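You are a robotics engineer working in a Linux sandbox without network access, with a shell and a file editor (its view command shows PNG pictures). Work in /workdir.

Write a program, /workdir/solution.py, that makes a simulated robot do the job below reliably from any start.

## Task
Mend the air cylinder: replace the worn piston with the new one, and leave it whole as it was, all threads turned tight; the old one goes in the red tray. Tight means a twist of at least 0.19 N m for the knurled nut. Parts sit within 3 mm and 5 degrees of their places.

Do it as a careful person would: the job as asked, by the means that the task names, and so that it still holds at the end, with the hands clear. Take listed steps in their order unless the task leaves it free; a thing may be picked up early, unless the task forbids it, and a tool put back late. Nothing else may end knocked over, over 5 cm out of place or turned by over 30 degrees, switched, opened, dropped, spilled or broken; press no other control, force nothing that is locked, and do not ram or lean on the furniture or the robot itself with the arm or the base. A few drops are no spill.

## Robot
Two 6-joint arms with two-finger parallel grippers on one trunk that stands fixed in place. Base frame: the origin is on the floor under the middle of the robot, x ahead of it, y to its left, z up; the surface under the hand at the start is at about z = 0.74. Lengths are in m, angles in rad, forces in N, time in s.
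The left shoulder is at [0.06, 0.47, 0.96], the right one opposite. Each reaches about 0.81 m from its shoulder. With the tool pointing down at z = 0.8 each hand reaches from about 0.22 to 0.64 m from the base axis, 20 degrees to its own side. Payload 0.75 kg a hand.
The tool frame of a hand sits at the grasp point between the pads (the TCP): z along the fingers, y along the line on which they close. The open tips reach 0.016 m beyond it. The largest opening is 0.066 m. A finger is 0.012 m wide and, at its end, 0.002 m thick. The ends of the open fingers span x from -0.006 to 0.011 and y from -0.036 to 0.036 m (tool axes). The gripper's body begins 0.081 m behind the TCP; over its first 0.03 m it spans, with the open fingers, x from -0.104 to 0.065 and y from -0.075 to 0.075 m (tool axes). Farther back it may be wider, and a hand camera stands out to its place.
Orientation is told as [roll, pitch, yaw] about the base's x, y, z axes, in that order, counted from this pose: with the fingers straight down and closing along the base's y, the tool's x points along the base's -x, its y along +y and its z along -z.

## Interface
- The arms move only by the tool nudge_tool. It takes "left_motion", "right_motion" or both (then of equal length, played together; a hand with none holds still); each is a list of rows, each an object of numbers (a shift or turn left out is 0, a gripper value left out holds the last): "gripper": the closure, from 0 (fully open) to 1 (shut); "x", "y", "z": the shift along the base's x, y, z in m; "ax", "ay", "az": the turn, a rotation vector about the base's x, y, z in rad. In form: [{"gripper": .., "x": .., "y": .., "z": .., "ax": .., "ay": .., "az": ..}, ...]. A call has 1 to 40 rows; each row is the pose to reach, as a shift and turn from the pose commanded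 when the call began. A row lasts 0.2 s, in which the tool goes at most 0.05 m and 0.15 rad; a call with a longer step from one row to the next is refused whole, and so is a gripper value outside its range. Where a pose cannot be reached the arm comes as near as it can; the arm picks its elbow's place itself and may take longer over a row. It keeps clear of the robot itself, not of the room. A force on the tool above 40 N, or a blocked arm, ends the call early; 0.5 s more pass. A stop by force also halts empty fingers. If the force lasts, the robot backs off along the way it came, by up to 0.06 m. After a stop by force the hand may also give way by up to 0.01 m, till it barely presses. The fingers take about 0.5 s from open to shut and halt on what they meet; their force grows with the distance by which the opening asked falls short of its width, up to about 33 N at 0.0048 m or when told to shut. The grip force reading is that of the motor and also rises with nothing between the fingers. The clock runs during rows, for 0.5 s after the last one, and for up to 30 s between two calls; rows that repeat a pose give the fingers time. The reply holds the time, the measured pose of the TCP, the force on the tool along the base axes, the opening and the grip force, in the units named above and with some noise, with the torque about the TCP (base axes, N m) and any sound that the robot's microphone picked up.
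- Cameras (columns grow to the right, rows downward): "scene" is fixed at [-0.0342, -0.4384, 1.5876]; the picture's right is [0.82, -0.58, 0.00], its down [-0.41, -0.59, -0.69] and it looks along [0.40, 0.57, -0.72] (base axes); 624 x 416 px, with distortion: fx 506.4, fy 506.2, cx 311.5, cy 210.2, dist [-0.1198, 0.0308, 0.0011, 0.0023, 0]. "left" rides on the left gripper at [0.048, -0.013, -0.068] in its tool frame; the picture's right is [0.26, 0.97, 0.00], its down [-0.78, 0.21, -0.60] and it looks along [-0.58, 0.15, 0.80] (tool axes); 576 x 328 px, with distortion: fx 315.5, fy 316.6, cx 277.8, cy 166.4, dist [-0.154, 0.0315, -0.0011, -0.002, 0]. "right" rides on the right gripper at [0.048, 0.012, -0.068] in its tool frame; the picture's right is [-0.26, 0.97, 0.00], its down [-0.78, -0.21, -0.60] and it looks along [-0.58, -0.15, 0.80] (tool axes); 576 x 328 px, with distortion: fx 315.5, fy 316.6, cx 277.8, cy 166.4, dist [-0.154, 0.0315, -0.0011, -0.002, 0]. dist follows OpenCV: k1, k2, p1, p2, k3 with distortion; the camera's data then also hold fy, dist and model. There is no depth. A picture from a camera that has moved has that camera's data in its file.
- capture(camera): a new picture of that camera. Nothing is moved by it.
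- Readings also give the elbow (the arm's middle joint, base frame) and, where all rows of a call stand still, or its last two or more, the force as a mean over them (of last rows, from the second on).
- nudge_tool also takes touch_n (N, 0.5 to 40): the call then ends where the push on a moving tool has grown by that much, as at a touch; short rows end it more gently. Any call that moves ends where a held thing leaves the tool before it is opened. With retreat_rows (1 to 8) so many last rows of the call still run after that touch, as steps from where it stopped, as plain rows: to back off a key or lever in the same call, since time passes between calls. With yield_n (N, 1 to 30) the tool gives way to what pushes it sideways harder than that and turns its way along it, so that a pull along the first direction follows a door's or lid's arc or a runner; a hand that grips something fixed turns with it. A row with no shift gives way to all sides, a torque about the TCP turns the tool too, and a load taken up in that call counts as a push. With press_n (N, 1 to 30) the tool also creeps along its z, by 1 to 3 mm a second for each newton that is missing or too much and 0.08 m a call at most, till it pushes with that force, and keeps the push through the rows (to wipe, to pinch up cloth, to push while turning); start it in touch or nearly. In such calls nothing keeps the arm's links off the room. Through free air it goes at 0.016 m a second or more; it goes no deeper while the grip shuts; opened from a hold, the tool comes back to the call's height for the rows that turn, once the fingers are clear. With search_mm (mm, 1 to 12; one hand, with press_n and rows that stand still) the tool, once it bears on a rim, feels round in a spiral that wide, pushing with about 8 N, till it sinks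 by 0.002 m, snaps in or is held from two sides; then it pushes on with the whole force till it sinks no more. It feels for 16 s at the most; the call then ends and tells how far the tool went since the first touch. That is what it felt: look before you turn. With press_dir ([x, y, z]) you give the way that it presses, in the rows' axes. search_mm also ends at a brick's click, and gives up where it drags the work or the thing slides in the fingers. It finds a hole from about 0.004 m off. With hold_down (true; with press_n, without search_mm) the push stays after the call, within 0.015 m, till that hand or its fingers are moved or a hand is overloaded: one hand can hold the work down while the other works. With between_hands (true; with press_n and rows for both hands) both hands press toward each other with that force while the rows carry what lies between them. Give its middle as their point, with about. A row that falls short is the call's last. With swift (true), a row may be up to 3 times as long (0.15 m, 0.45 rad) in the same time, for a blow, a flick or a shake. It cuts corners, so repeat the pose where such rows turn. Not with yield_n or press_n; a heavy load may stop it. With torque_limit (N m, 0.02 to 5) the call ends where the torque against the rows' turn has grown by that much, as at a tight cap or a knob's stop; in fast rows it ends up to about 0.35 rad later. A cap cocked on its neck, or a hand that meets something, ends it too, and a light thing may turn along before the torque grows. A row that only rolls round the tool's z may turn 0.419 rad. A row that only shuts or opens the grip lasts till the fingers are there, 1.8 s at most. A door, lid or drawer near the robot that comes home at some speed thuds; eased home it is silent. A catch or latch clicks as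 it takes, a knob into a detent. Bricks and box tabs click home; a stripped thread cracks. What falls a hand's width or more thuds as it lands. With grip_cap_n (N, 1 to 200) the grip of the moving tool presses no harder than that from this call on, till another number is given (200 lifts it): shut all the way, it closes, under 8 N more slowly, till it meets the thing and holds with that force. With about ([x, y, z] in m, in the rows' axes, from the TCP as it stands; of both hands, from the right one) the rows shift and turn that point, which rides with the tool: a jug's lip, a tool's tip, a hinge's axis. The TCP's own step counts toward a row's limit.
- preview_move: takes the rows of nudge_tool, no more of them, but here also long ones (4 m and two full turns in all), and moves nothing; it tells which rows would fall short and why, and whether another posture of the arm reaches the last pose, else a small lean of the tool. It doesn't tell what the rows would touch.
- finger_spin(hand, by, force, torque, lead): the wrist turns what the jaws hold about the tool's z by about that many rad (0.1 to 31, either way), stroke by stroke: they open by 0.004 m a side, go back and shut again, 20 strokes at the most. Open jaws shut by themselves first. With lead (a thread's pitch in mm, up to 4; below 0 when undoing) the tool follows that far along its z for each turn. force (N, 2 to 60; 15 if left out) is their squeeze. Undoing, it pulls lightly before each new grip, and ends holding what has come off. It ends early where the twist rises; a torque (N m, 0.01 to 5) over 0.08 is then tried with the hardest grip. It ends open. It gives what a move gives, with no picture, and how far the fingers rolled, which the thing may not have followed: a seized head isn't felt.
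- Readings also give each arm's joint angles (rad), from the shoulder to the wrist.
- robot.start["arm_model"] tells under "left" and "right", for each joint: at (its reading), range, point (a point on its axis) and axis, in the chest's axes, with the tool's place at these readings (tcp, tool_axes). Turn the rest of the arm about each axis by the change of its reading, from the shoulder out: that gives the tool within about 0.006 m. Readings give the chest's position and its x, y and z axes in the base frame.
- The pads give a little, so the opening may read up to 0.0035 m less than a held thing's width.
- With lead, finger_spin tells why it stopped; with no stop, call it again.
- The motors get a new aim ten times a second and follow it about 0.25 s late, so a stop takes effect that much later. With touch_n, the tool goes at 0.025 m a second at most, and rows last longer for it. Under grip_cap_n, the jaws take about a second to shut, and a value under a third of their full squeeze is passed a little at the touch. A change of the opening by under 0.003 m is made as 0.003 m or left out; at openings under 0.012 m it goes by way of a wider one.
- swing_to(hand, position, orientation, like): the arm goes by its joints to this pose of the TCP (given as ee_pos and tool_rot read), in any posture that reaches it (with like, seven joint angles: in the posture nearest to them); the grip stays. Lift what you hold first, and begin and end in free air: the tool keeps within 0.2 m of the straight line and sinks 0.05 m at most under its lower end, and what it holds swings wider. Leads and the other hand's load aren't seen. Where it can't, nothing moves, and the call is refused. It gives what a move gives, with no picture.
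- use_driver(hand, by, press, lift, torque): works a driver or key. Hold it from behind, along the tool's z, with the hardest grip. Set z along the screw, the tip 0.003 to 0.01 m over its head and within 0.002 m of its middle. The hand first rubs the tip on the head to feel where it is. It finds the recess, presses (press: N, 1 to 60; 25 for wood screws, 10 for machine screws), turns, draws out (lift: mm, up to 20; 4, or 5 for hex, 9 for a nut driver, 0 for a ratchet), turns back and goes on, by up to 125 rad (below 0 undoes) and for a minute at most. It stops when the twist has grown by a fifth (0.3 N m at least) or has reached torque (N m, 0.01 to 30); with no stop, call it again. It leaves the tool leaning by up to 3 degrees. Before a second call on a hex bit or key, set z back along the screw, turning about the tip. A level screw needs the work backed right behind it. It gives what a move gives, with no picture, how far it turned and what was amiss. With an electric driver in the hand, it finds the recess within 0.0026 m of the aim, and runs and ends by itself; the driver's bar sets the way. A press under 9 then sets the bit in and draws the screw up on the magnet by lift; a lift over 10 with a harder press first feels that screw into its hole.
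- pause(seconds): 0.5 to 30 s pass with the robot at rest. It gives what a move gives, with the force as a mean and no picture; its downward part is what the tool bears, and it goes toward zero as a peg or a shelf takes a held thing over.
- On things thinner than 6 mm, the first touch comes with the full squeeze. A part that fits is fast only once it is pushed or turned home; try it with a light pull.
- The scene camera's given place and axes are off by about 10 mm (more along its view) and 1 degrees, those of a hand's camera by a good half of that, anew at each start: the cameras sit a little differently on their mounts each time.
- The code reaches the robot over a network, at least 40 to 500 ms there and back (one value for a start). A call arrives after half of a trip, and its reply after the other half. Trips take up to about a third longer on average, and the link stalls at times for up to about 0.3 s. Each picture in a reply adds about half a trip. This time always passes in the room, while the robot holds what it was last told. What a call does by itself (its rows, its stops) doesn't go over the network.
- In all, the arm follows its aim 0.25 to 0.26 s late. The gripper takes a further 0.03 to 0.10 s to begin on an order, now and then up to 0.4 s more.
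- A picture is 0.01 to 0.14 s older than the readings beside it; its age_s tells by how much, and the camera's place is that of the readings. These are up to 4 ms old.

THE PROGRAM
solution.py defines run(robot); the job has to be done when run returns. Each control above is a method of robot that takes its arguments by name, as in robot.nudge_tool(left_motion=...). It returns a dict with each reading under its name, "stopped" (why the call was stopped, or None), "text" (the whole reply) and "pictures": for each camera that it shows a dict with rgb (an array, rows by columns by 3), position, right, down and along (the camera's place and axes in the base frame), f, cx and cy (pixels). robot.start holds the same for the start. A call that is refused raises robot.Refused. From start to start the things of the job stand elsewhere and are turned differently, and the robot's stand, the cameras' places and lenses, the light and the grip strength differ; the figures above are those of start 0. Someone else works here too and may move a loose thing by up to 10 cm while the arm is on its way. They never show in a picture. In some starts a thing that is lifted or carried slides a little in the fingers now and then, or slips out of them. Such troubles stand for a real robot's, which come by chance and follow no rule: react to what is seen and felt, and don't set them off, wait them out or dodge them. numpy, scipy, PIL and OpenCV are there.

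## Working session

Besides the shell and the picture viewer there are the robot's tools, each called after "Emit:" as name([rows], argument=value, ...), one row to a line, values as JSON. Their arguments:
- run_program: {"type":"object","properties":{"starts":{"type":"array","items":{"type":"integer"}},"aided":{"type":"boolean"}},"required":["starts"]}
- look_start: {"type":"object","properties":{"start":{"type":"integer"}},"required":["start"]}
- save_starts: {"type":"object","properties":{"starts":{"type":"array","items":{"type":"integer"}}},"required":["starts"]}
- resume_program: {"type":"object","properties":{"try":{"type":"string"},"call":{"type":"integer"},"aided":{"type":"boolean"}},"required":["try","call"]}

Start 0 reads:
clock: 0.0
left_ee_pos: [0.3361, 0.2485, 1.065]
left_tool_rot: [0.011, 0.012, -0.002]
left_ft_force: [-0.3, 0.0, -0.3]
left_ft_torque: [-0.01, 0.02, 0.02]
left_opening: 0.066
left_finger_force: 0.0
left_joint angles: [0.675, -0.007, 0.0, 1.564, 0.0, 1.602, 0.674]
left_elbow: [0.105, 0.4339, 1.26]
right_ee_pos: [0.3403, -0.0906, 1.0047]
right_tool_rot: [-0.014, 0.011, 0.006]
right_ft_force: [-0.4, 0.3, -0.4]
right_ft_torque: [0.0, -0.02, 0.03]
right_opening: 0.066
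right_finger_force: 0.1
right_joint angles: [0.934, 0.414, 0.0, 1.178, 0.0, 1.567, 0.929]
right_elbow: [0.1639, -0.329, 1.2111]
chest position: [-0.0002, -0.0001, 0.9597]
chest axes: [[1.0, 0.0, 0.0], [0.0, 1.0, 0.0], [0.0, 0.0, 1.0]]
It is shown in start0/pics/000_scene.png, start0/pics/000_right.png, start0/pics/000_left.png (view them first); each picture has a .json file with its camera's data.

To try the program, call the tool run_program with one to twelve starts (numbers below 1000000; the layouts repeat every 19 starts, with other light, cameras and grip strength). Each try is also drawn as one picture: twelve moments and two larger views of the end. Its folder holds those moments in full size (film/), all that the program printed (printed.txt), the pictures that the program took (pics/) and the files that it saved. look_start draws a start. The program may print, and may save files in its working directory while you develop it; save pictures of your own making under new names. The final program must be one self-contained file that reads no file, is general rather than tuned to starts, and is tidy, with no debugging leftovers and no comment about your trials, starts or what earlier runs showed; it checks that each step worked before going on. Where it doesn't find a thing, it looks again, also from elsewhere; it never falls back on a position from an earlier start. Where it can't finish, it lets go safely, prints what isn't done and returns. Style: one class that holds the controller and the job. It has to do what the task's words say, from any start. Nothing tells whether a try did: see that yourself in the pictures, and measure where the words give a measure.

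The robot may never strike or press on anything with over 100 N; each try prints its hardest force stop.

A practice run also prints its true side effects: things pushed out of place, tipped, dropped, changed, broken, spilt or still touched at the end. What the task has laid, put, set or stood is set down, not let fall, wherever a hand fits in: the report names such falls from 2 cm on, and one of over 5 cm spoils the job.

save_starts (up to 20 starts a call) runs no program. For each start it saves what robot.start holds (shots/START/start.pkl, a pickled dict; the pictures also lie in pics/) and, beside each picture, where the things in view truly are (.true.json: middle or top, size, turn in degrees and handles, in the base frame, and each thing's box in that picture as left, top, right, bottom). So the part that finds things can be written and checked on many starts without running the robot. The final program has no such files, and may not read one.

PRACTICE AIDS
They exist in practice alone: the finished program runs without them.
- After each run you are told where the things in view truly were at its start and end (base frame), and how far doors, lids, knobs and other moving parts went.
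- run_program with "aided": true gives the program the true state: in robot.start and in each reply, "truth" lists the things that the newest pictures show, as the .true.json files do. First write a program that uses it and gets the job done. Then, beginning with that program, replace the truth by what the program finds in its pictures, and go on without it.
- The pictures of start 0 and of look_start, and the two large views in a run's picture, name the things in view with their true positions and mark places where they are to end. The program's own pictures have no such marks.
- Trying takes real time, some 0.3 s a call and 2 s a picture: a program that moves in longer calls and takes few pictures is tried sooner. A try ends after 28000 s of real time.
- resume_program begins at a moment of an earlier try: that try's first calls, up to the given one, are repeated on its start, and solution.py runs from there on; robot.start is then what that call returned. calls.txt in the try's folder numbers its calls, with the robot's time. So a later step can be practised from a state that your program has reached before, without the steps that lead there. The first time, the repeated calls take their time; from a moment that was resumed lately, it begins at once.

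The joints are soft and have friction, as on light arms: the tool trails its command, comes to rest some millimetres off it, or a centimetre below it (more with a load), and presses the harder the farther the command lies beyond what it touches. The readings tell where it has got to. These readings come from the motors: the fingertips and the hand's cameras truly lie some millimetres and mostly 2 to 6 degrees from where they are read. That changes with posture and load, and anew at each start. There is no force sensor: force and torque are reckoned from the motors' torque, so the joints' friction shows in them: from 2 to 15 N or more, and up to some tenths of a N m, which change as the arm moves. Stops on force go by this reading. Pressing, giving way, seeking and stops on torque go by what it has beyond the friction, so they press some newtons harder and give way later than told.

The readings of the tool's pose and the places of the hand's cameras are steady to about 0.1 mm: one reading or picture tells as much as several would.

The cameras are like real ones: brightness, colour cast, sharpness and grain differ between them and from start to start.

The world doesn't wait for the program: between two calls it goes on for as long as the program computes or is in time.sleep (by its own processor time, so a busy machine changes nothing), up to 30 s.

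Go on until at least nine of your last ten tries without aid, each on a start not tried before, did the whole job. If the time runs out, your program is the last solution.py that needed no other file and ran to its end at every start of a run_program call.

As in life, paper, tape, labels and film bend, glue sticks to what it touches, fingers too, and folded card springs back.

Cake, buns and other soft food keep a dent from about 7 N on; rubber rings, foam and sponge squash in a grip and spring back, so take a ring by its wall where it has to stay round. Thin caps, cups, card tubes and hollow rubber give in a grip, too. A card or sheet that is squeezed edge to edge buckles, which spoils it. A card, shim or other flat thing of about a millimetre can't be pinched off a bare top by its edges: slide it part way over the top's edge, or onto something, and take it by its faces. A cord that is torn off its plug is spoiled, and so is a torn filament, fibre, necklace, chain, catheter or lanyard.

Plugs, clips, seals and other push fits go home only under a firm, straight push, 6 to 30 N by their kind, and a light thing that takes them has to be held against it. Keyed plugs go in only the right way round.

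```bash
cd /workdir; ls -laR . | head -50; cat start0/pics/*.json; nproc; free -g; python3 -c "import cv2,scipy,numpy;print(cv2.__version__,scipy.__version__,numpy.__version__)"; pip list 2>/dev/null
```

```text
.:
total 16
drwxr-xr-x  4 agent agent 4096 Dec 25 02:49 .
drwxr-xr-x 22 root  root  4096 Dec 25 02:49 ..
drwxr-xr-x  2 agent agent 4096 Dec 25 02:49 pics
drwxr-xr-x  3 agent agent 4096 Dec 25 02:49 start0

./pics:
total 8
drwxr-xr-x 2 agent agent 4096 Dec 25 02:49 .
drwxr-xr-x 4 agent agent 4096 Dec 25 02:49 ..

./start0:
total 12
drwxr-xr-x 3 agent agent 4096 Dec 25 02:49 .
drwxr-xr-x 4 agent agent 4096 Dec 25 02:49 ..
drwxr-xr-x 2 agent agent 4096 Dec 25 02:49 pics

./start0/pics:
total 948
drwxr-xr-x 2 agent agent   4096 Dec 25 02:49 .
drwxr-xr-x 3 agent agent   4096 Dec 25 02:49 ..
-rw-r--r-- 1 agent agent    274 Jan  1  1970 000_left.json
-rw-r--r-- 1 agent agent 275045 Jan  1  1970 000_left.png
-rw-r--r-- 1 agent agent    278 Jan  1  1970 000_right.json
-rw-r--r-- 1 agent agent 277181 Jan  1  1970 000_right.png
-rw-r--r-- 1 agent agent    274 Jan  1  1970 000_scene.json
-rw-r--r-- 1 agent agent 391511 Jan  1  1970 000_scene.png
{"position": [0.2892, 0.2345, 1.1333], "right": [-0.2534, 0.9673, 0.0107], "down": [0.784, 0.1989, 0.588], "along": [0.5667, 0.1575, -0.8088], "f": 315.5, "cx": 277.8, "cy": 166.4, "fy": 316.6, "dist": [-0.154, 0.0315, -0.0011, -0.002, 0], "model": "radial", "age_s": 0.016}{"position": [0.294, -0.0776, 1.0726], "right": [0.2516, 0.9676, -0.0184], "down": [0.7828, -0.1923, 0.5919], "along": [0.5692, -0.1633, -0.8058], "f": 315.5, "cx": 277.8, "cy": 166.4, "fy": 316.6, "dist": [-0.154, 0.0315, -0.0011, -0.002, 0], "model": "radial", "age_s": 0.047}{"position": [-0.0342, -0.4384, 1.5876], "right": [0.8177, -0.5756, 0.0], "down": [-0.414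, -0.5881, -0.6948], "along": [0.4, 0.5682, -0.7192], "f": 506.4, "cx": 311.5, "cy": 210.2, "fy": 506.2, "dist": [-0.1198, 0.0308, 0.0011, 0.0023, 0], "model": "radial", "age_s": 0.057}2
               total        used        free      shared  buff/cache   available
Mem:               3           0           3           0           0           3
Swap:              0           0           0
4.12.0 1.16.1 2.3.5
```

View /workdir/start0/pics/000_scene.png

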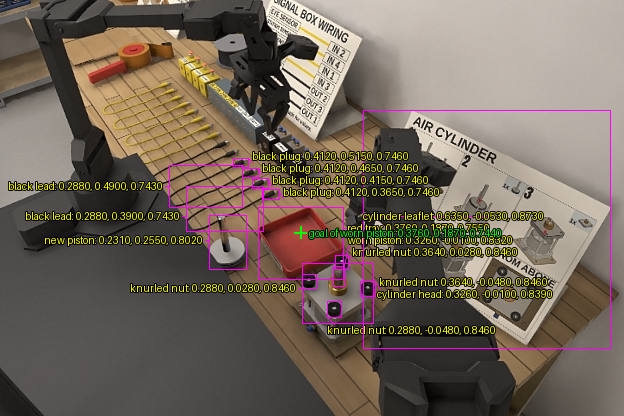

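View /workdir/start0/pics/000_right.png

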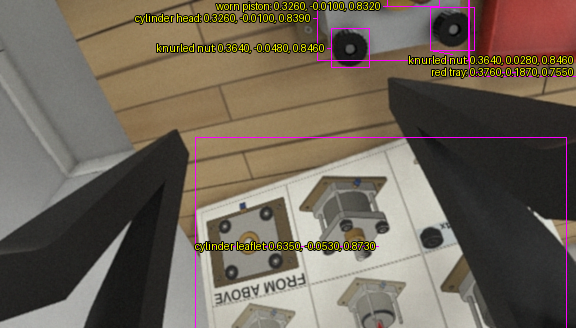

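View /workdir/start0/pics/000_left.png

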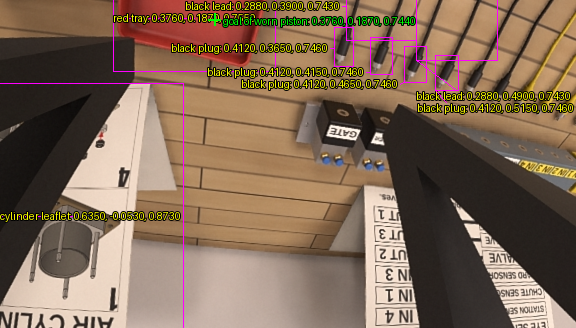

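Emit:
save_starts(starts=[0,1,2,3,4,5,6,7,8,9,10,11,12,13,14,15,16,17,18])

```text
shots/0: start.pkl, pics/000_scene.true.json, pics/000_right.true.json, pics/000_left.true.json
shots/1: start.pkl, pics/000_scene.true.json, pics/000_right.true.json, pics/000_left.true.json
shots/2: start.pkl, pics/000_scene.true.json, pics/000_right.true.json, pics/000_left.true.json
shots/3: start.pkl, pics/000_scene.true.json, pics/000_right.true.json, pics/000_left.true.json
shots/4: start.pkl, pics/000_scene.true.json, pics/000_right.true.json, pics/000_left.true.json
shots/5: start.pkl, pics/000_scene.true.json, pics/000_right.true.json, pics/000_left.true.json
shots/6: start.pkl, pics/000_scene.true.json, pics/000_right.true.json, pics/000_left.true.json
shots/7: start.pkl, pics/000_scene.true.json, pics/000_right.true.json, pics/000_left.true.json
shots/8: start.pkl, pics/000_scene.true.json, pics/000_right.true.json, pics/000_left.true.json
shots/9: start.pkl, pics/000_scene.true.json, pics/000_right.true.json, pics/000_left.true.json
shots/10: start.pkl, pics/000_scene.true.json, pics/000_right.true.json, pics/000_left.true.json
shots/11: start.pkl, pics/000_scene.true.json, pics/000_right.true.json, pics/000_left.true.json
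shots/12: start.pkl, pics/000_scene.true.json, pics/000_right.true.json, pics/000_left.true.json
shots/13: start.pkl, pics/000_scene.true.json, pics/000_right.true.json, pics/000_left.true.json
shots/14: start.pkl, pics/000_scene.true.json, pics/000_right.true.json, pics/000_left.true.json
shots/15: start.pkl, pics/000_scene.true.json, pics/000_right.true.json, pics/000_left.true.json
shots/16: start.pkl, pics/000_scene.true.json, pics/000_right.true.json, pics/000_left.true.json
shots/17: start.pkl, pics/000_scene.true.json, pics/000_right.true.json, pics/000_left.true.json
shots/18: start.pkl, pics/000_scene.true.json, pics/000_right.true.json, pics/000_left.true.json
```

```bash
cd /workdir; ls shots/0 shots/0/pics; cat shots/0/pics/000_scene.true.json; echo; python3 -c "
import pickle
d=pickle.load(open('shots/0/start.pkl','rb'))
for k,v in d.items():
    if k=='pictures':
        for c,p in v.items(): print(c,{a:(b if a!='rgb' else b.shape) for a,b in p.items()})
    else: print(k,repr(v))
"
```

```text
shots/0:
pics
start.pkl

shots/0/pics:
000_left.json
000_left.png
000_left.true.json
000_right.json
000_right.png
000_right.true.json
000_scene.json
000_scene.png
000_scene.true.json
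{"time_s": 0.0, "things": [{"name": "new piston", "centre": [0.231, 0.255, 0.802], "size": [0.079, 0.079, 0.125], "yaw": -117.0, "tilt": 0, "foot_top_z": [0.74, 0.865], "box": [209, 215, 246, 269]}, {"name": "cylinder head", "centre": [0.326, -0.01, 0.839], "size": [0.1, 0.1, 0.034], "yaw": -90.0, "tilt": 0, "foot_top_z": [0.822, 0.856], "box": [302, 263, 373, 323]}, {"name": "knurled nut", "centre": [0.288, 0.028, 0.846], "size": [0.025, 0.025, 0.017], "yaw": -90.0, "tilt": 0, "foot_top_z": [0.838, 0.855], "box": [302, 274, 316, 288]}, {"name": "knurled nut", "centre": [0.364, 0.028, 0.846], "size": [0.025, 0.025, 0.017], "yaw": -90.0, "tilt": 0, "foot_top_z": [0.838, 0.855], "box": [335, 255, 348, 269]}, {"name": "knurled nut", "centre": [0.288, -0.048, 0.846], "size": [0.025, 0.025, 0.017], "yaw": -90.0, "tilt": 0, "foot_top_z": [0.838, 0.855], "box": [327, 301, 341, 317]}, {"name": "knurled nut", "centre": [0.364, -0.048, 0.846], "size": [0.025, 0.025, 0.017], "yaw": -90.0, "tilt": 0, "foot_top_z": [0.838, 0.855], "box": [360, 281, 375, 296]}, {"name": "worn piston", "centre": [0.326, -0.01, 0.832], "size": [0.079, 0.079, 0.125], "yaw": -90.0, "tilt": 0, "foot_top_z": [0.77, 0.895], "box": [333, 266, 344, 286]}, {"name": "red tray", "top": [0.376, 0.187, 0.744], "size": [0.138, 0.128], "yaw": -95.0}, {"name": "red tray", "centre": [0.376, 0.187, 0.755], "size": [0.15, 0.14, 0.03], "yaw": -95.0, "tilt": 0, "foot_top_z": [0.74, 0.77], "box": [258, 207, 343, 279]}, {"name": "cylinder leaflet", "centre": [0.635, -0.053, 0.873], "size": [0.42, 0.193, 0.265], "yaw": -79.0, "tilt": 0, "foot_top_z": [0.74, 1.005], "box": [363, 110, 610, 348]}, {"name": "black plug", "centre": [0.412, 0.365, 0.746], "size": [0.013, 0.013, 0.048], "yaw": -90.0, "tilt": 90, "foot_top_z": [0.74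, 0.753], "box": [262, 189, 279, 199]}, {"name": "black lead", "centre": [0.288, 0.39, 0.743], "corners": [[0.39, 0.415, 0.746], [0.2, 0.403, 0.742], [0.201, 0.372, 0.742], [0.39, 0.365, 0.746]], "top_z": 0.746, "box": [186, 186, 263, 231]}, {"name": "black plug", "centre": [0.412, 0.415, 0.746], "size": [0.013, 0.013, 0.048], "yaw": -90.0, "tilt": 90, "foot_top_z": [0.74, 0.753], "box": [252, 178, 268, 188]}, {"name": "black plug", "centre": [0.412, 0.465, 0.746], "size": [0.013, 0.013, 0.048], "yaw": -90.0, "tilt": 90, "foot_top_z": [0.74, 0.753], "box": [242, 168, 258, 177]}, {"name": "black lead", "centre": [0.288, 0.49, 0.743], "corners": [[0.39, 0.515, 0.746], [0.2, 0.503, 0.742], [0.201, 0.472, 0.742], [0.39, 0.465, 0.746]], "top_z": 0.746, "box": [169, 165, 242, 207]}, {"name": "black plug", "centre": [0.412, 0.515, 0.746], "size": [0.013, 0.013, 0.048], "yaw": -90.0, "tilt": 90, "foot_top_z": [0.74, 0.753], "box": [233, 158, 248, 167]}]}
stopped None
text 'clock: 0.0\nleft_ee_pos: [0.3361, 0.2485, 1.065]\nleft_tool_rot: [0.011, 0.012, -0.002]\nleft_ft_force: [-0.3, 0.0, -0.3]\nleft_ft_torque: [-0.01, 0.02, 0.02]\nleft_opening: 0.066\nleft_finger_force: 0.0\nleft_joint angles: [0.675, -0.007, 0.0, 1.564, 0.0, 1.602, 0.674]\nleft_elbow: [0.105, 0.4339, 1.26]\nright_ee_pos: [0.3403, -0.0906, 1.0047]\nright_tool_rot: [-0.014, 0.011, 0.006]\nright_ft_force: [-0.4, 0.3, -0.4]\nright_ft_torque: [0.0, -0.02, 0.03]\nright_opening: 0.066\nright_finger_force: 0.1\nright_joint angles: [0.934, 0.414, 0.0, 1.178, 0.0, 1.567, 0.929]\nright_elbow: [0.1639, -0.329, 1.2111]\nchest position: [-0.0002, -0.0001, 0.9597]\nchest axes: [[1.0, 0.0, 0.0], [0.0, 1.0, 0.0], [0.0, 0.0, 1.0]]'
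clock 0.0
left_ee_pos [0.3361, 0.2485, 1.065]
left_tool_rot [0.011, 0.012, -0.002]
left_ft_force [-0.3, 0.0, -0.3]
left_ft_torque [-0.01, 0.02, 0.02]
left_opening 0.066
left_finger_force 0.0
left_joint angles [0.675, -0.007, 0.0, 1.564, 0.0, 1.602, 0.674]
left_elbow [0.105, 0.4339, 1.26]
right_ee_pos [0.3403, -0.0906, 1.0047]
right_tool_rot [-0.014, 0.011, 0.006]
right_ft_force [-0.4, 0.3, -0.4]
right_ft_torque [0.0, -0.02, 0.03]
right_opening 0.066
right_finger_force 0.1
right_joint angles [0.934, 0.414, 0.0, 1.178, 0.0, 1.567, 0.929]
right_elbow [0.1639, -0.329, 1.2111]
chest position [-0.0002, -0.0001, 0.9597]
chest axes [[1.0, 0.0, 0.0], [0.0, 1.0, 0.0], [0.0, 0.0, 1.0]]
scene {'position': array([-0.0342, -0.4384,  1.5876]), 'right': array([ 0.8177, -0.5756,  0.    ]), 'down': array([-0.414 , -0.5881, -0.6948]), 'along': array([ 0.4   ,  0.5682, -0.7192]), 'f': 506.4, 'cx': 311.5, 'cy': 210.2, 'fy': 506.2, 'dist': array([-0.1198,  0.0308,  0.0011,  0.0023,  0.    ]), 'model': 'radial', 'age_s': 0.057, 'rgb': (416, 624, 3)}
right {'position': array([ 0.294 , -0.0776,  1.0726]), 'right': array([ 0.2516,  0.9676, -0.0184]), 'down': array([ 0.7828, -0.1923,  0.5919]), 'along': array([ 0.5692, -0.1633, -0.8058]), 'f': 315.5, 'cx': 277.8, 'cy': 166.4, 'fy': 316.6, 'dist': array([-0.154 ,  0.0315, -0.0011, -0.002 ,  0.    ]), 'model': 'radial', 'age_s': 0.047, 'rgb': (328, 576, 3)}
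left {'position': array([0.2892, 0.2345, 1.1333]), 'right': array([-0.2534,  0.9673,  0.0107]), 'down': array([0.784 , 0.1989, 0.588 ]), 'along': array([ 0.5667,  0.1575, -0.8088]), 'f': 315.5, 'cx': 277.8, 'cy': 166.4, 'fy': 316.6, 'dist': array([-0.154 ,  0.0315, -0.0011, -0.002 ,  0.    ]), 'model': 'radial', 'age_s': 0.016, 'rgb': (328, 576, 3)}
arm_model {'left': {'at': [0.67597, -0.00768, 0.0, 1.56416, 0.00035, 1.60186, 0.67405], 'range': [[-3.05433, 3.05433], [-1.81514, 1.22173], [0.0, 0.0], [0.03491, 3.10669], [-3.05433, 3.05433], [-1.8326, 2.19911], [-3.05433, 3.05433]], 'point': [[0.06, 0.47, -0.048], [0.06, 0.47, 0.0], [0.06, 0.47, 0.0], [0.1046, 0.4342, 0.3005], [0.2607, 0.3091, 0.3033], [0.3387, 0.2465, 0.3047], [0.3373, 0.2476, 0.2]], 'axis': [[0.0, 0.0, -1.0], [0.6256, 0.7801, 0.0], [0.0, 0.0, 0.0], [0.6256, 0.7801, 0.0], [-0.7801, 0.6255, -0.0143], [0.6256, 0.7801, -0.0004], [0.0134, -0.0102, 0.9999]], 'slides': [False, False, False, False, False, False, False], 'tcp': [0.3361, 0.2486, 0.105], 'tool_axes': [[-0.9999, 0.0011, 0.0126], [0.0012, 0.9999, 0.0102], [-0.0126, 0.0102, -0.9999]]}, 'right': {'at': [0.93445, 0.41347, 0.0, 1.17827, 0.00052, 1.56731, 0.92817], 'range': [[-3.05433, 3.05433], [-1.81514, 1.22173], [0.0, 0.0], [0.03491, 3.10669], [-3.05433, 3.05433], [-1.8326, 2.19911], [-3.05433, 3.05433]], 'point': [[0.06, -0.47, -0.0481], [0.06, -0.47, 0.0], [0.06, -0.47, 0.0], [0.164, -0.3292, 0.2508], [0.2829, -0.1684, 0.2466], [0.3423, -0.088, 0.2445], [0.3412, -0.0894, 0.1398]], 'axis': [[0.0, 0.0, 1.0], [-0.8042, 0.5943, 0.0], [0.0, 0.0, 0.0], [-0.8042, 0.5943, 0.0], [0.5942, 0.8041, -0.0209], [-0.8042, 0.5943, 0.0005], [-0.0108, -0.0138, -0.9998]], 'slides': [False, False, False, False, False, False, False], 'tcp': [0.3402, -0.0907, 0.0448], 'tool_axes':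 [[-0.9999, -0.0053, 0.0101], [-0.0055, 0.9999, -0.0137], [-0.01, -0.0138, -0.9999]]}}
```

```bash
cd /workdir; python3 -c "
from PIL import Image
ims=[Image.open(f'shots/{i}/pics/000_scene.png') for i in range(19)]
for k in range(0,19,6):
    W=Image.new('RGB',(624*3,416*2))
    for j,im in enumerate(ims[k:k+6]): W.paste(im,((j%3)*624,(j//3)*416))
    W.save(f'/tmp/m{k}.png')
ims[0].resize((1872,1248),Image.LANCZOS).save('/tmp/s0.png')
"
```

```text
(no output)
```

View /tmp/s0.png

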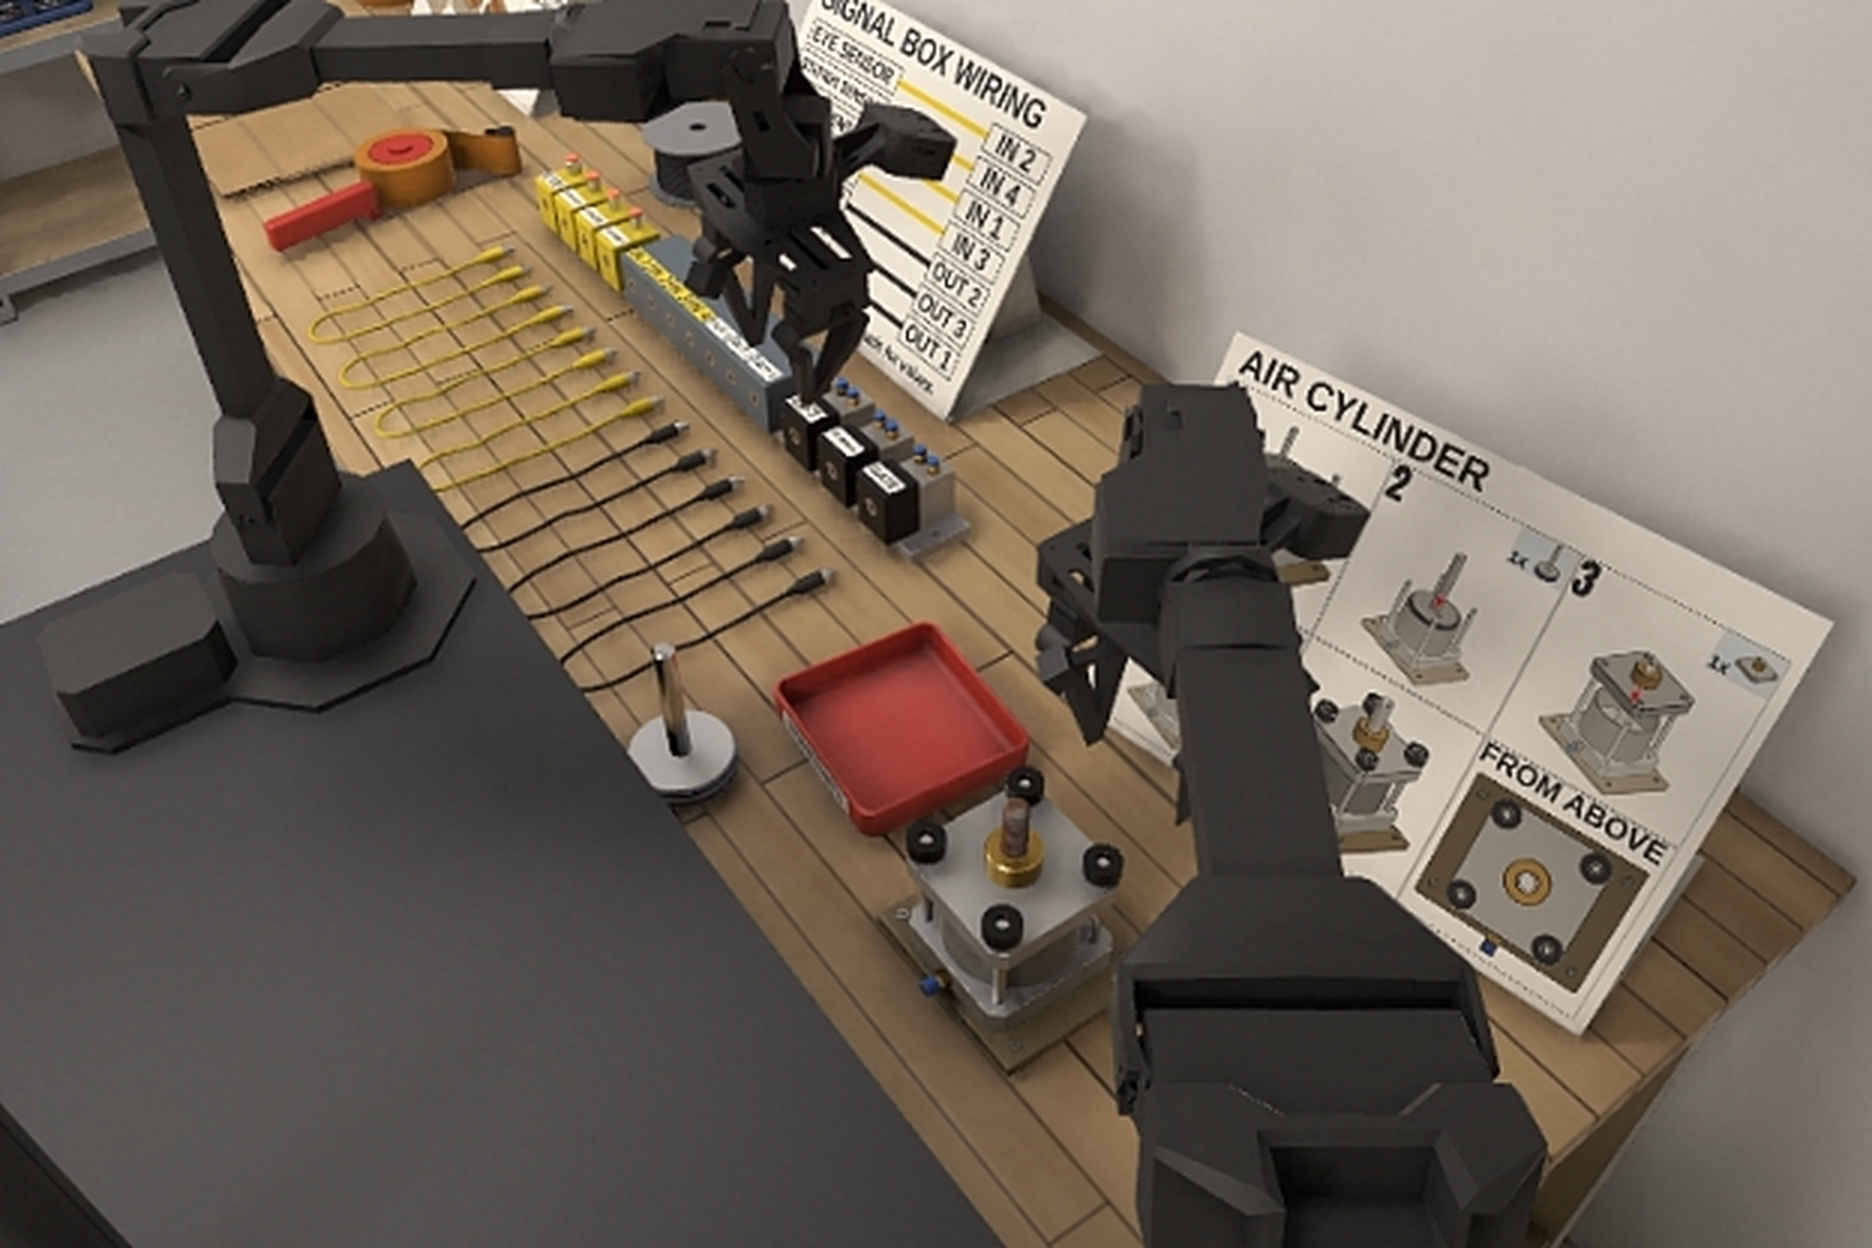

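View /tmp/m0.png

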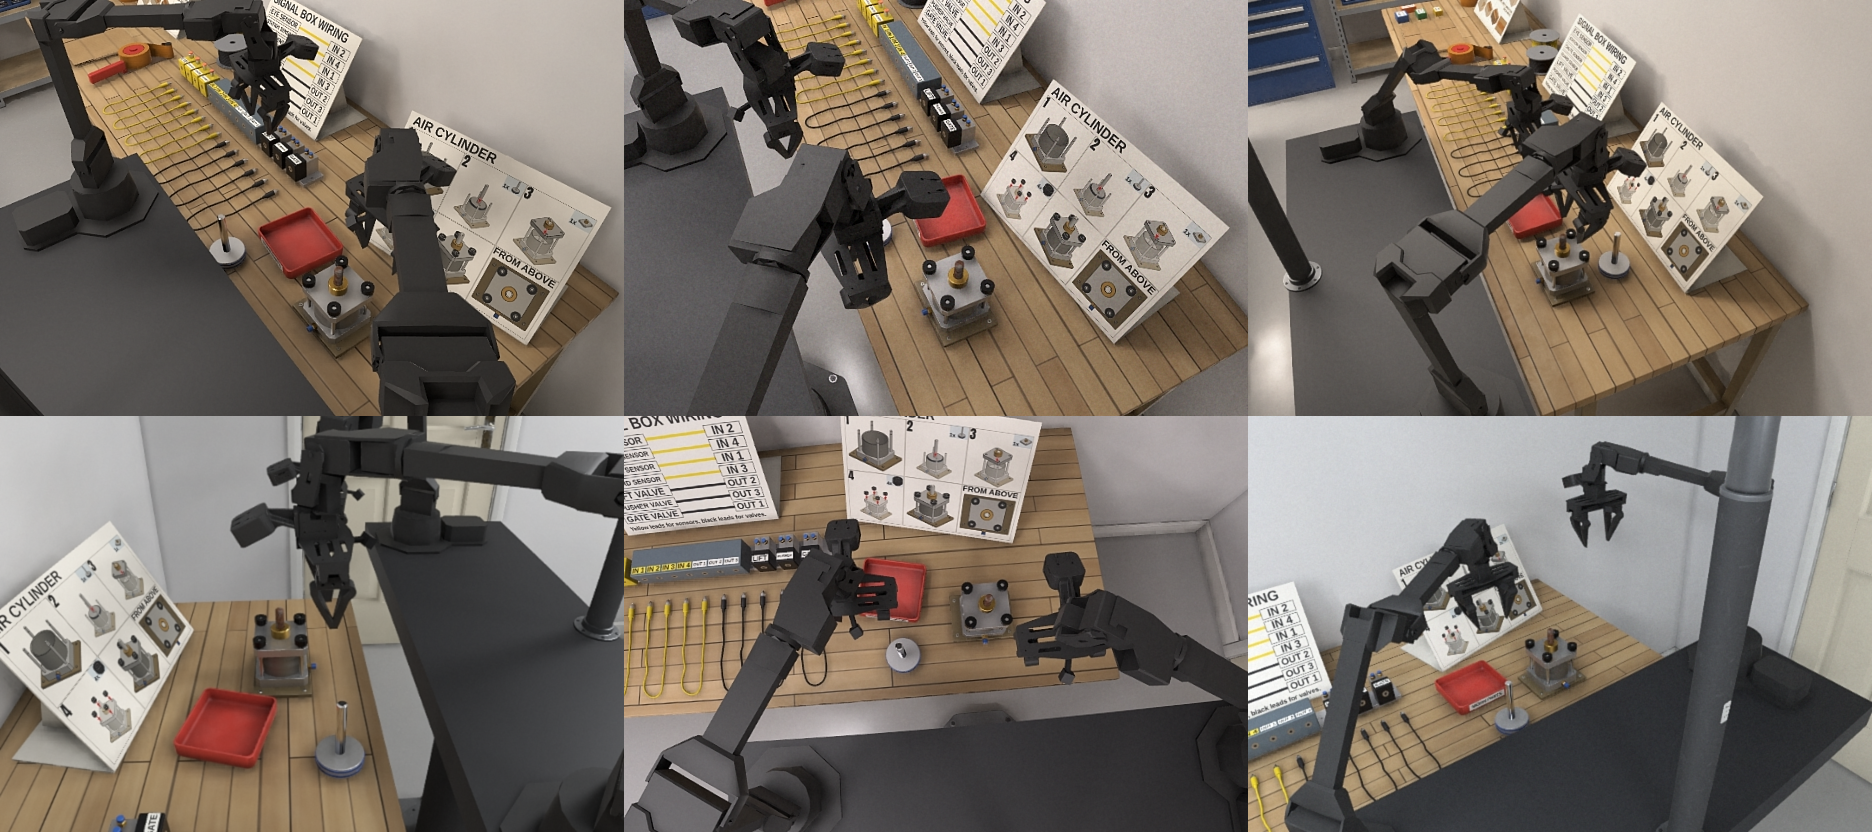

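```bash
cd /workdir; python3 -c "
import json,pickle
for i in range(19):
    t=json.load(open(f'shots/{i}/pics/000_scene.true.json'))['things']
    d=pickle.load(open(f'shots/{i}/start.pkl','rb'))
    print(i,d['left_ee_pos'],d['right_ee_pos'],d['pictures']['scene']['position'],d['chest position'])
    for x in t:
        if 'black' in x['name'] or 'top' in x or 'knurled' in x['name'] or 'worn' in x['name']: continue
        print('    ',x['name'],x.get('centre'),x.get('size'),x.get('yaw'))
"
```

```text
0 [0.3361, 0.2485, 1.065] [0.3403, -0.0906, 1.0047] [-0.0342 -0.4384  1.5876] [-0.0002, -0.0001, 0.9597]
     new piston [0.231, 0.255, 0.802] [0.079, 0.079, 0.125] -117.0
     cylinder head [0.326, -0.01, 0.839] [0.1, 0.1, 0.034] -90.0
     red tray [0.376, 0.187, 0.755] [0.15, 0.14, 0.03] -95.0
     cylinder leaflet [0.635, -0.053, 0.873] [0.42, 0.193, 0.265] -79.0
1 [0.2661, 0.1124, 1.0768] [0.2993, -0.187, 1.0897] [ 0.2516 -0.4864  1.6133] [-0.0, -0.0001, 0.9601]
     new piston [0.387, 0.104, 0.802] [0.079, 0.079, 0.125] -128.0
     cylinder head [0.476, -0.11, 0.839] [0.1, 0.1, 0.034] -90.0
     red tray [0.547, 0.096, 0.755] [0.15, 0.14, 0.03] -96.0
2 [0.3516, 0.025, 1.0039] [0.3318, -0.3131, 1.0925] [ 0.0554 -0.8756  1.7189] [-0.0001, 0.0001, 0.9601]
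     new piston [0.51, -0.178, 0.802] [0.079, 0.079, 0.125] -157.0
     cylinder head [0.376, -0.16, 0.839] [0.1, 0.1, 0.034] -90.0
     red tray [0.381, 0.081, 0.755] [0.15, 0.14, 0.03] -87.0
     cylinder leaflet [0.725, -0.109, 0.873] [0.42, 0.193, 0.265] -90.0
3 [0.3583, 0.2135, 1.0317] [0.3326, -0.1144, 1.0049] [0.4017 0.7589 1.3542] [-0.0002, -0.0, 0.9601]
     new piston [0.333, 0.22, 0.802] [0.079, 0.079, 0.125] 21.0
     cylinder head [0.426, -0.01, 0.839] [0.1, 0.1, 0.034] -90.0
     red tray [0.52, 0.146, 0.755] [0.15, 0.14, 0.03] 75.0
4 [0.3768, 0.2838, 1.0273] [0.2873, -0.0285, 1.061] [0.1831 0.1591 1.7194] [-0.0001, -0.0, 0.9599]
     new piston [0.347, 0.23, 0.802] [0.079, 0.079, 0.125] 67.0
     cylinder head [0.426, 0.04, 0.839] [0.1, 0.1, 0.034] -90.0
     red tray [0.505, 0.247, 0.755] [0.15, 0.14, 0.03] -102.0
     cylinder leaflet [0.75, 0.124, 0.873] [0.42, 0.193, 0.265] -104.0
5 [0.352, 0.0189, 1.0042] [0.3615, -0.2912, 1.1097] [-0.4937  0.458   1.5615] [-0.0, -0.0001, 0.96]
     new piston [0.292, 0.015, 0.802] [0.079, 0.079, 0.125] 166.0
     cylinder head [0.376, -0.16, 0.839] [0.1, 0.1, 0.034] -90.0
     red tray [0.458, 0.03, 0.755] [0.15, 0.14, 0.03] -88.0
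     cylinder leaflet [0.725, -0.119, 0.873] [0.42, 0.193, 0.265] -75.0
6 [0.3208, 0.1487, 1.057] [0.2813, -0.0639, 1.0668] [ 0.1665 -0.5948  1.4468] [-0.0001, 0.0, 0.9599]
     new piston [0.332, 0.175, 0.802] [0.079, 0.079, 0.125] -71.0
     cylinder head [0.426, -0.01, 0.839] [0.1, 0.1, 0.034] -90.0
     red tray [0.489, 0.154, 0.755] [0.15, 0.14, 0.03] -92.0
7 [0.3802, 0.3212, 1.1023] [0.3519, -0.021, 1.0037] [0.054  0.9698 1.7011] [0.0001, 0.0001, 0.9601]
     new piston [0.336, 0.238, 0.802] [0.079, 0.079, 0.125] 59.0
     cylinder head [0.426, 0.04, 0.839] [0.1, 0.1, 0.034] -90.0
     red tray [0.542, 0.246, 0.755] [0.15, 0.14, 0.03] -58.0
8 [0.3253, 0.1361, 1.0387] [0.2739, -0.0897, 1.0588] [0.0384 0.3577 1.621 ] [0.0, 0.0003, 0.9601]
     new piston [0.332, 0.173, 0.802] [0.079, 0.079, 0.125] 116.0
     cylinder head [0.426, -0.06, 0.839] [0.1, 0.1, 0.034] -90.0
     red tray [0.495, 0.106, 0.755] [0.15, 0.14, 0.03] -105.0
9 [0.2719, 0.0981, 1.0847] [0.3205, -0.1479, 1.0056] [0.0967 0.6238 1.4565] [0.0001, -0.0002, 0.96]
     new piston [0.337, 0.173, 0.802] [0.079, 0.079, 0.125] -174.0
     cylinder head [0.426, -0.06, 0.839] [0.1, 0.1, 0.034] -90.0
     red tray [0.495, 0.14, 0.755] [0.15, 0.14, 0.03] -118.0
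10 [0.3321, 0.1191, 1.0059] [0.361, -0.2088, 1.0414] [0.4804 0.6754 1.3453] [-0.0, -0.0001, 0.9599]
     new piston [0.323, 0.053, 0.802] [0.079, 0.079, 0.125] 16.0
     cylinder head [0.426, -0.11, 0.839] [0.1, 0.1, 0.034] -90.0
     red tray [0.496, 0.083, 0.755] [0.15, 0.14, 0.03] -69.0
11 [0.348, 0.0559, 1.0307] [0.2893, -0.2035, 1.111] [0.4056 0.5448 1.4689] [-0.0001, 0.0001, 0.96]
     new piston [0.393, 0.075, 0.802] [0.079, 0.079, 0.125] -86.0
     cylinder head [0.476, -0.16, 0.839] [0.1, 0.1, 0.034] -90.0
     red tray [0.564, -0.002, 0.755] [0.15, 0.14, 0.03] -109.0
12 [0.3395, 0.0955, 1.005] [0.3906, -0.2378, 1.0398] [-0.2193  0.3862  1.7695] [0.0, 0.0002, 0.9598]
     new piston [0.39, 0.05, 0.802] [0.079, 0.079, 0.125] -52.0
     cylinder head [0.476, -0.11, 0.839] [0.1, 0.1, 0.034] -90.0
     red tray [0.534, 0.056, 0.755] [0.15, 0.14, 0.03] -89.0
13 [0.3346, 0.1121, 1.0469] [0.2954, -0.7467, 1.0599] [0.4492 0.5249 1.4739] [-0.0, 0.0001, 0.9599]
     new piston [0.336, 0.075, 0.802] [0.079, 0.079, 0.125] 49.0
     cylinder head [0.426, -0.11, 0.839] [0.1, 0.1, 0.034] -90.0
     red tray [0.504, 0.082, 0.755] [0.15, 0.14, 0.03] -96.0
14 [0.2735, 0.0947, 1.0829] [0.322, -0.1439, 1.0488] [ 0.1723 -0.8267  1.8441] [-0.0, -0.0001, 0.9601]
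     new piston [0.335, 0.098, 0.802] [0.079, 0.079, 0.125] -177.0
     cylinder head [0.426, -0.11, 0.839] [0.1, 0.1, 0.034] -90.0
     red tray [0.494, 0.057, 0.755] [0.15, 0.14, 0.03] -89.0
15 [0.3387, 0.0983, 1.0052] [0.3625, -0.2065, 1.0065] [0.3042 0.6214 1.4001] [0.0001, 0.0001, 0.96]
     new piston [0.361, 0.038, 0.802] [0.079, 0.079, 0.125] 178.0
     cylinder head [0.426, -0.11, 0.839] [0.1, 0.1, 0.034] -90.0
     red tray [0.511, 0.06, 0.755] [0.15, 0.14, 0.03] -101.0
     cylinder leaflet [0.74, -0.007, 0.873] [0.42, 0.193, 0.265] -93.0
16 [0.3173, 0.1543, 1.0628] [0.3459, -0.0661, 1.005] [-0.0032 -0.2662  1.5977] [-0.0001, -0.0001, 0.9601]
     new piston [0.346, 0.168, 0.802] [0.079, 0.079, 0.125] 25.0
     cylinder head [0.426, -0.01, 0.839] [0.1, 0.1, 0.034] -90.0
     red tray [0.506, 0.171, 0.755] [0.15, 0.14, 0.03] -97.0
     cylinder leaflet [0.749, -0.062, 0.873] [0.42, 0.193, 0.265] -97.0
17 [0.2822, 0.0608, 1.0623] [0.3001, -0.1868, 1.0979] [0.182  0.5801 1.4933] [0.0001, -0.0002, 0.9599]
     new piston [0.509, -0.154, 0.802] [0.079, 0.079, 0.125] 157.0
     cylinder head [0.376, -0.06, 0.839] [0.1, 0.1, 0.034] -90.0
     red tray [0.373, 0.178, 0.755] [0.15, 0.14, 0.03] -58.0
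18 [0.3222, 0.1435, 1.0524] [0.3282, -0.1285, 1.0381] [0.4367 0.6473 1.4292] [0.0001, -0.0001, 0.96]
     new piston [0.573, -0.095, 0.802] [0.079, 0.079, 0.125] 171.0
     cylinder head [0.426, -0.06, 0.839] [0.1, 0.1, 0.034] -90.0
     red tray [0.529, 0.162, 0.755] [0.15, 0.14, 0.03] -92.0
```

View /tmp/m6.png

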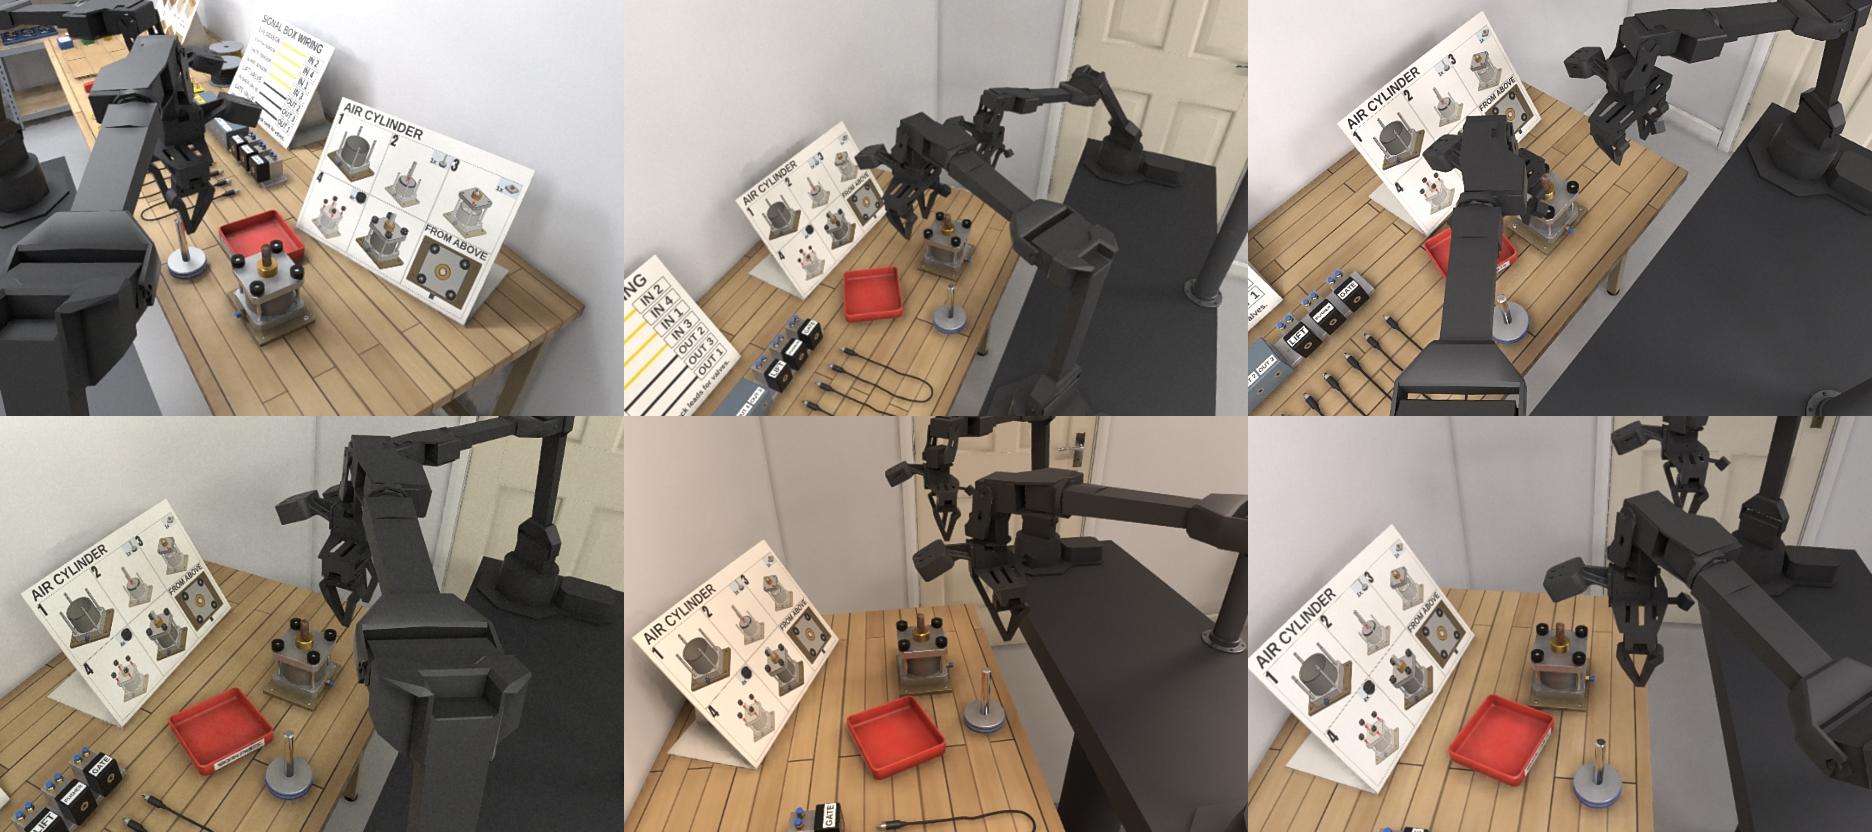

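View /tmp/m12.png

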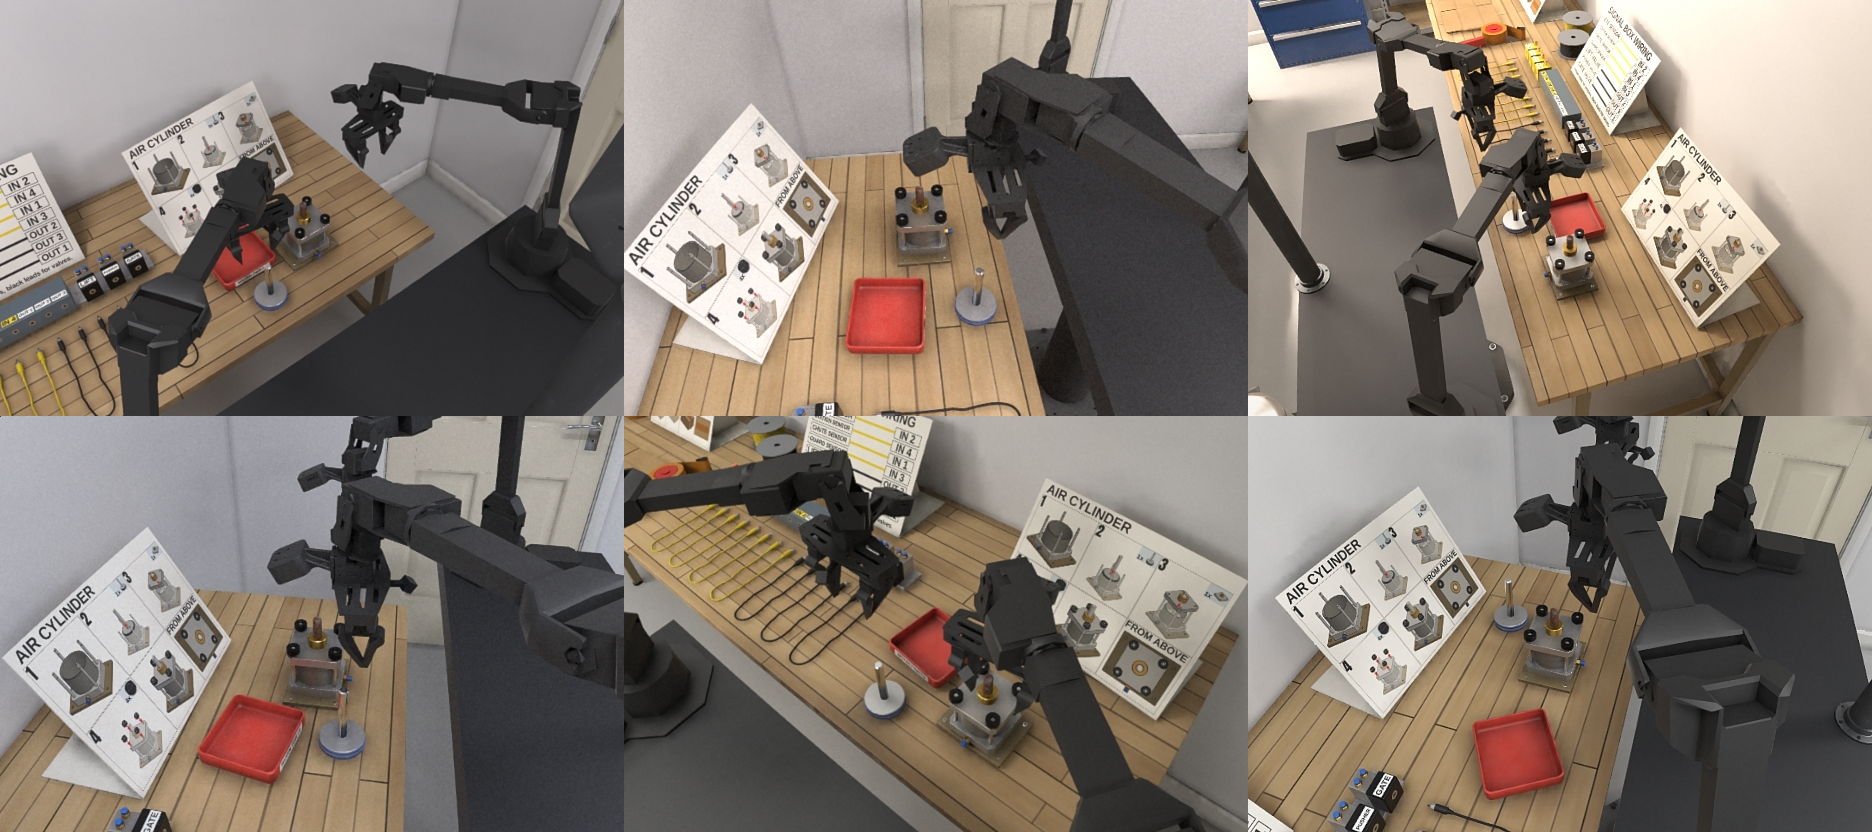

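```bash
mkdir -p /workdir/dev && cd /workdir && cat > solution.py <<'EOF'
import numpy as np, os, sys, time, pickle
from scipy.spatial.transform import Rotation as Rot
R0=np.diag([-1.,1,-1])
class C:
    def __init__(s,r):
        s.r=r; s.last=r.start; s.log=[]
    def pose(s,h):
        return np.array(s.last[h+'_ee_pos']), Rot.from_euler('xyz',s.last[h+'_tool_rot']).as_matrix()@R0
    def call(s,name,**k):
        t=time.time()
        rep=getattr(s.r,name)(**k)
        if 'left_ee_pos' in rep: s.last=rep
        print(name,'real %.2f'%(time.time()-t),'pics',list(rep.get('pictures',{}) or {}),'stopped',rep.get('stopped'),'clock',rep.get('clock'))
        s.log.append((name,k,rep))
        return rep
    def move(s,h,p,rpy=(0,0,0),**k):
        p0,Ra=s.pose(h); R=Rot.from_euler('xyz',rpy).as_matrix()@R0
        d=np.array(p)-p0; w=Rot.from_matrix(R@Ra.T).as_rotvec()
        n=int(max(np.linalg.norm(d)/0.03,np.linalg.norm(w)/0.12))+1
        rows=[dict(zip(('x','y','z','ax','ay','az'),map(float,np.r_[d,w]*(i+1)/n))) for i in range(n)]
        rep=s.call('nudge_tool',**{h+'_motion':rows},**k)
        print('  want',p,rpy,'got',rep[h+'_ee_pos'],rep[h+'_tool_rot'],'F',rep[h+'_ft_force'])
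        return rep
def run(robot):
    print(os.getcwd(),os.listdir('.'),[a for a in dir(robot) if not a.startswith('_')])
    c=C(robot)
    print(robot.start.keys())
    rep=c.move('right',[0.34,-0.09,1.05]); print(rep['text']); print(rep.keys())
    rep=c.call('capture',camera='right'); print(rep['text']); print(rep.keys())
    c.move('right',[0.40,-0.05,1.0],(0,-0.5,0.0))
    c.call('capture',camera='right')
    c.move('right',[0.45,-0.13,0.95],(0,-0.5,0.0))
    c.call('capture',camera='right')
    c.move('right',[0.45,0.0,0.97],(0,-0.5,0.0))
    c.call('capture',camera='right')
    c.move('right',[0.30,-0.01,1.0])
    c.call('capture',camera='right')
    c.move('right',[0.28,-0.01,0.96])
    c.call('capture',camera='right')
    c.move('right',[0.28,-0.01,0.925])
    c.call('capture',camera='right')
    c.move('right',[0.288,-0.048,0.93])
    c.call('capture',camera='right')
    c.move('right',[0.288,-0.048,0.89])
    c.call('capture',camera='right')
    c.move('right',[0.288,-0.048,0.95])
    for g in (0.25,0.5,0.75,1.0,0):
        rep=c.call('nudge_tool',right_motion=[{'gripper':g}]); print(g,rep['right_opening'],rep['right_finger_force'])
        c.call('capture',camera='right')
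    rep=c.call('preview_move',right_motion=[{'x':0.176,'y':0.05,'z':-0.1}]); print(rep['text'])
    rep=c.call('preview_move',right_motion=[{'x':0.14,'y':0.04,'z':0.05}]); print(rep['text'])
    pickle.dump(c.log,open('log.pkl','wb'))
EOF
```

```text
(no output)
```

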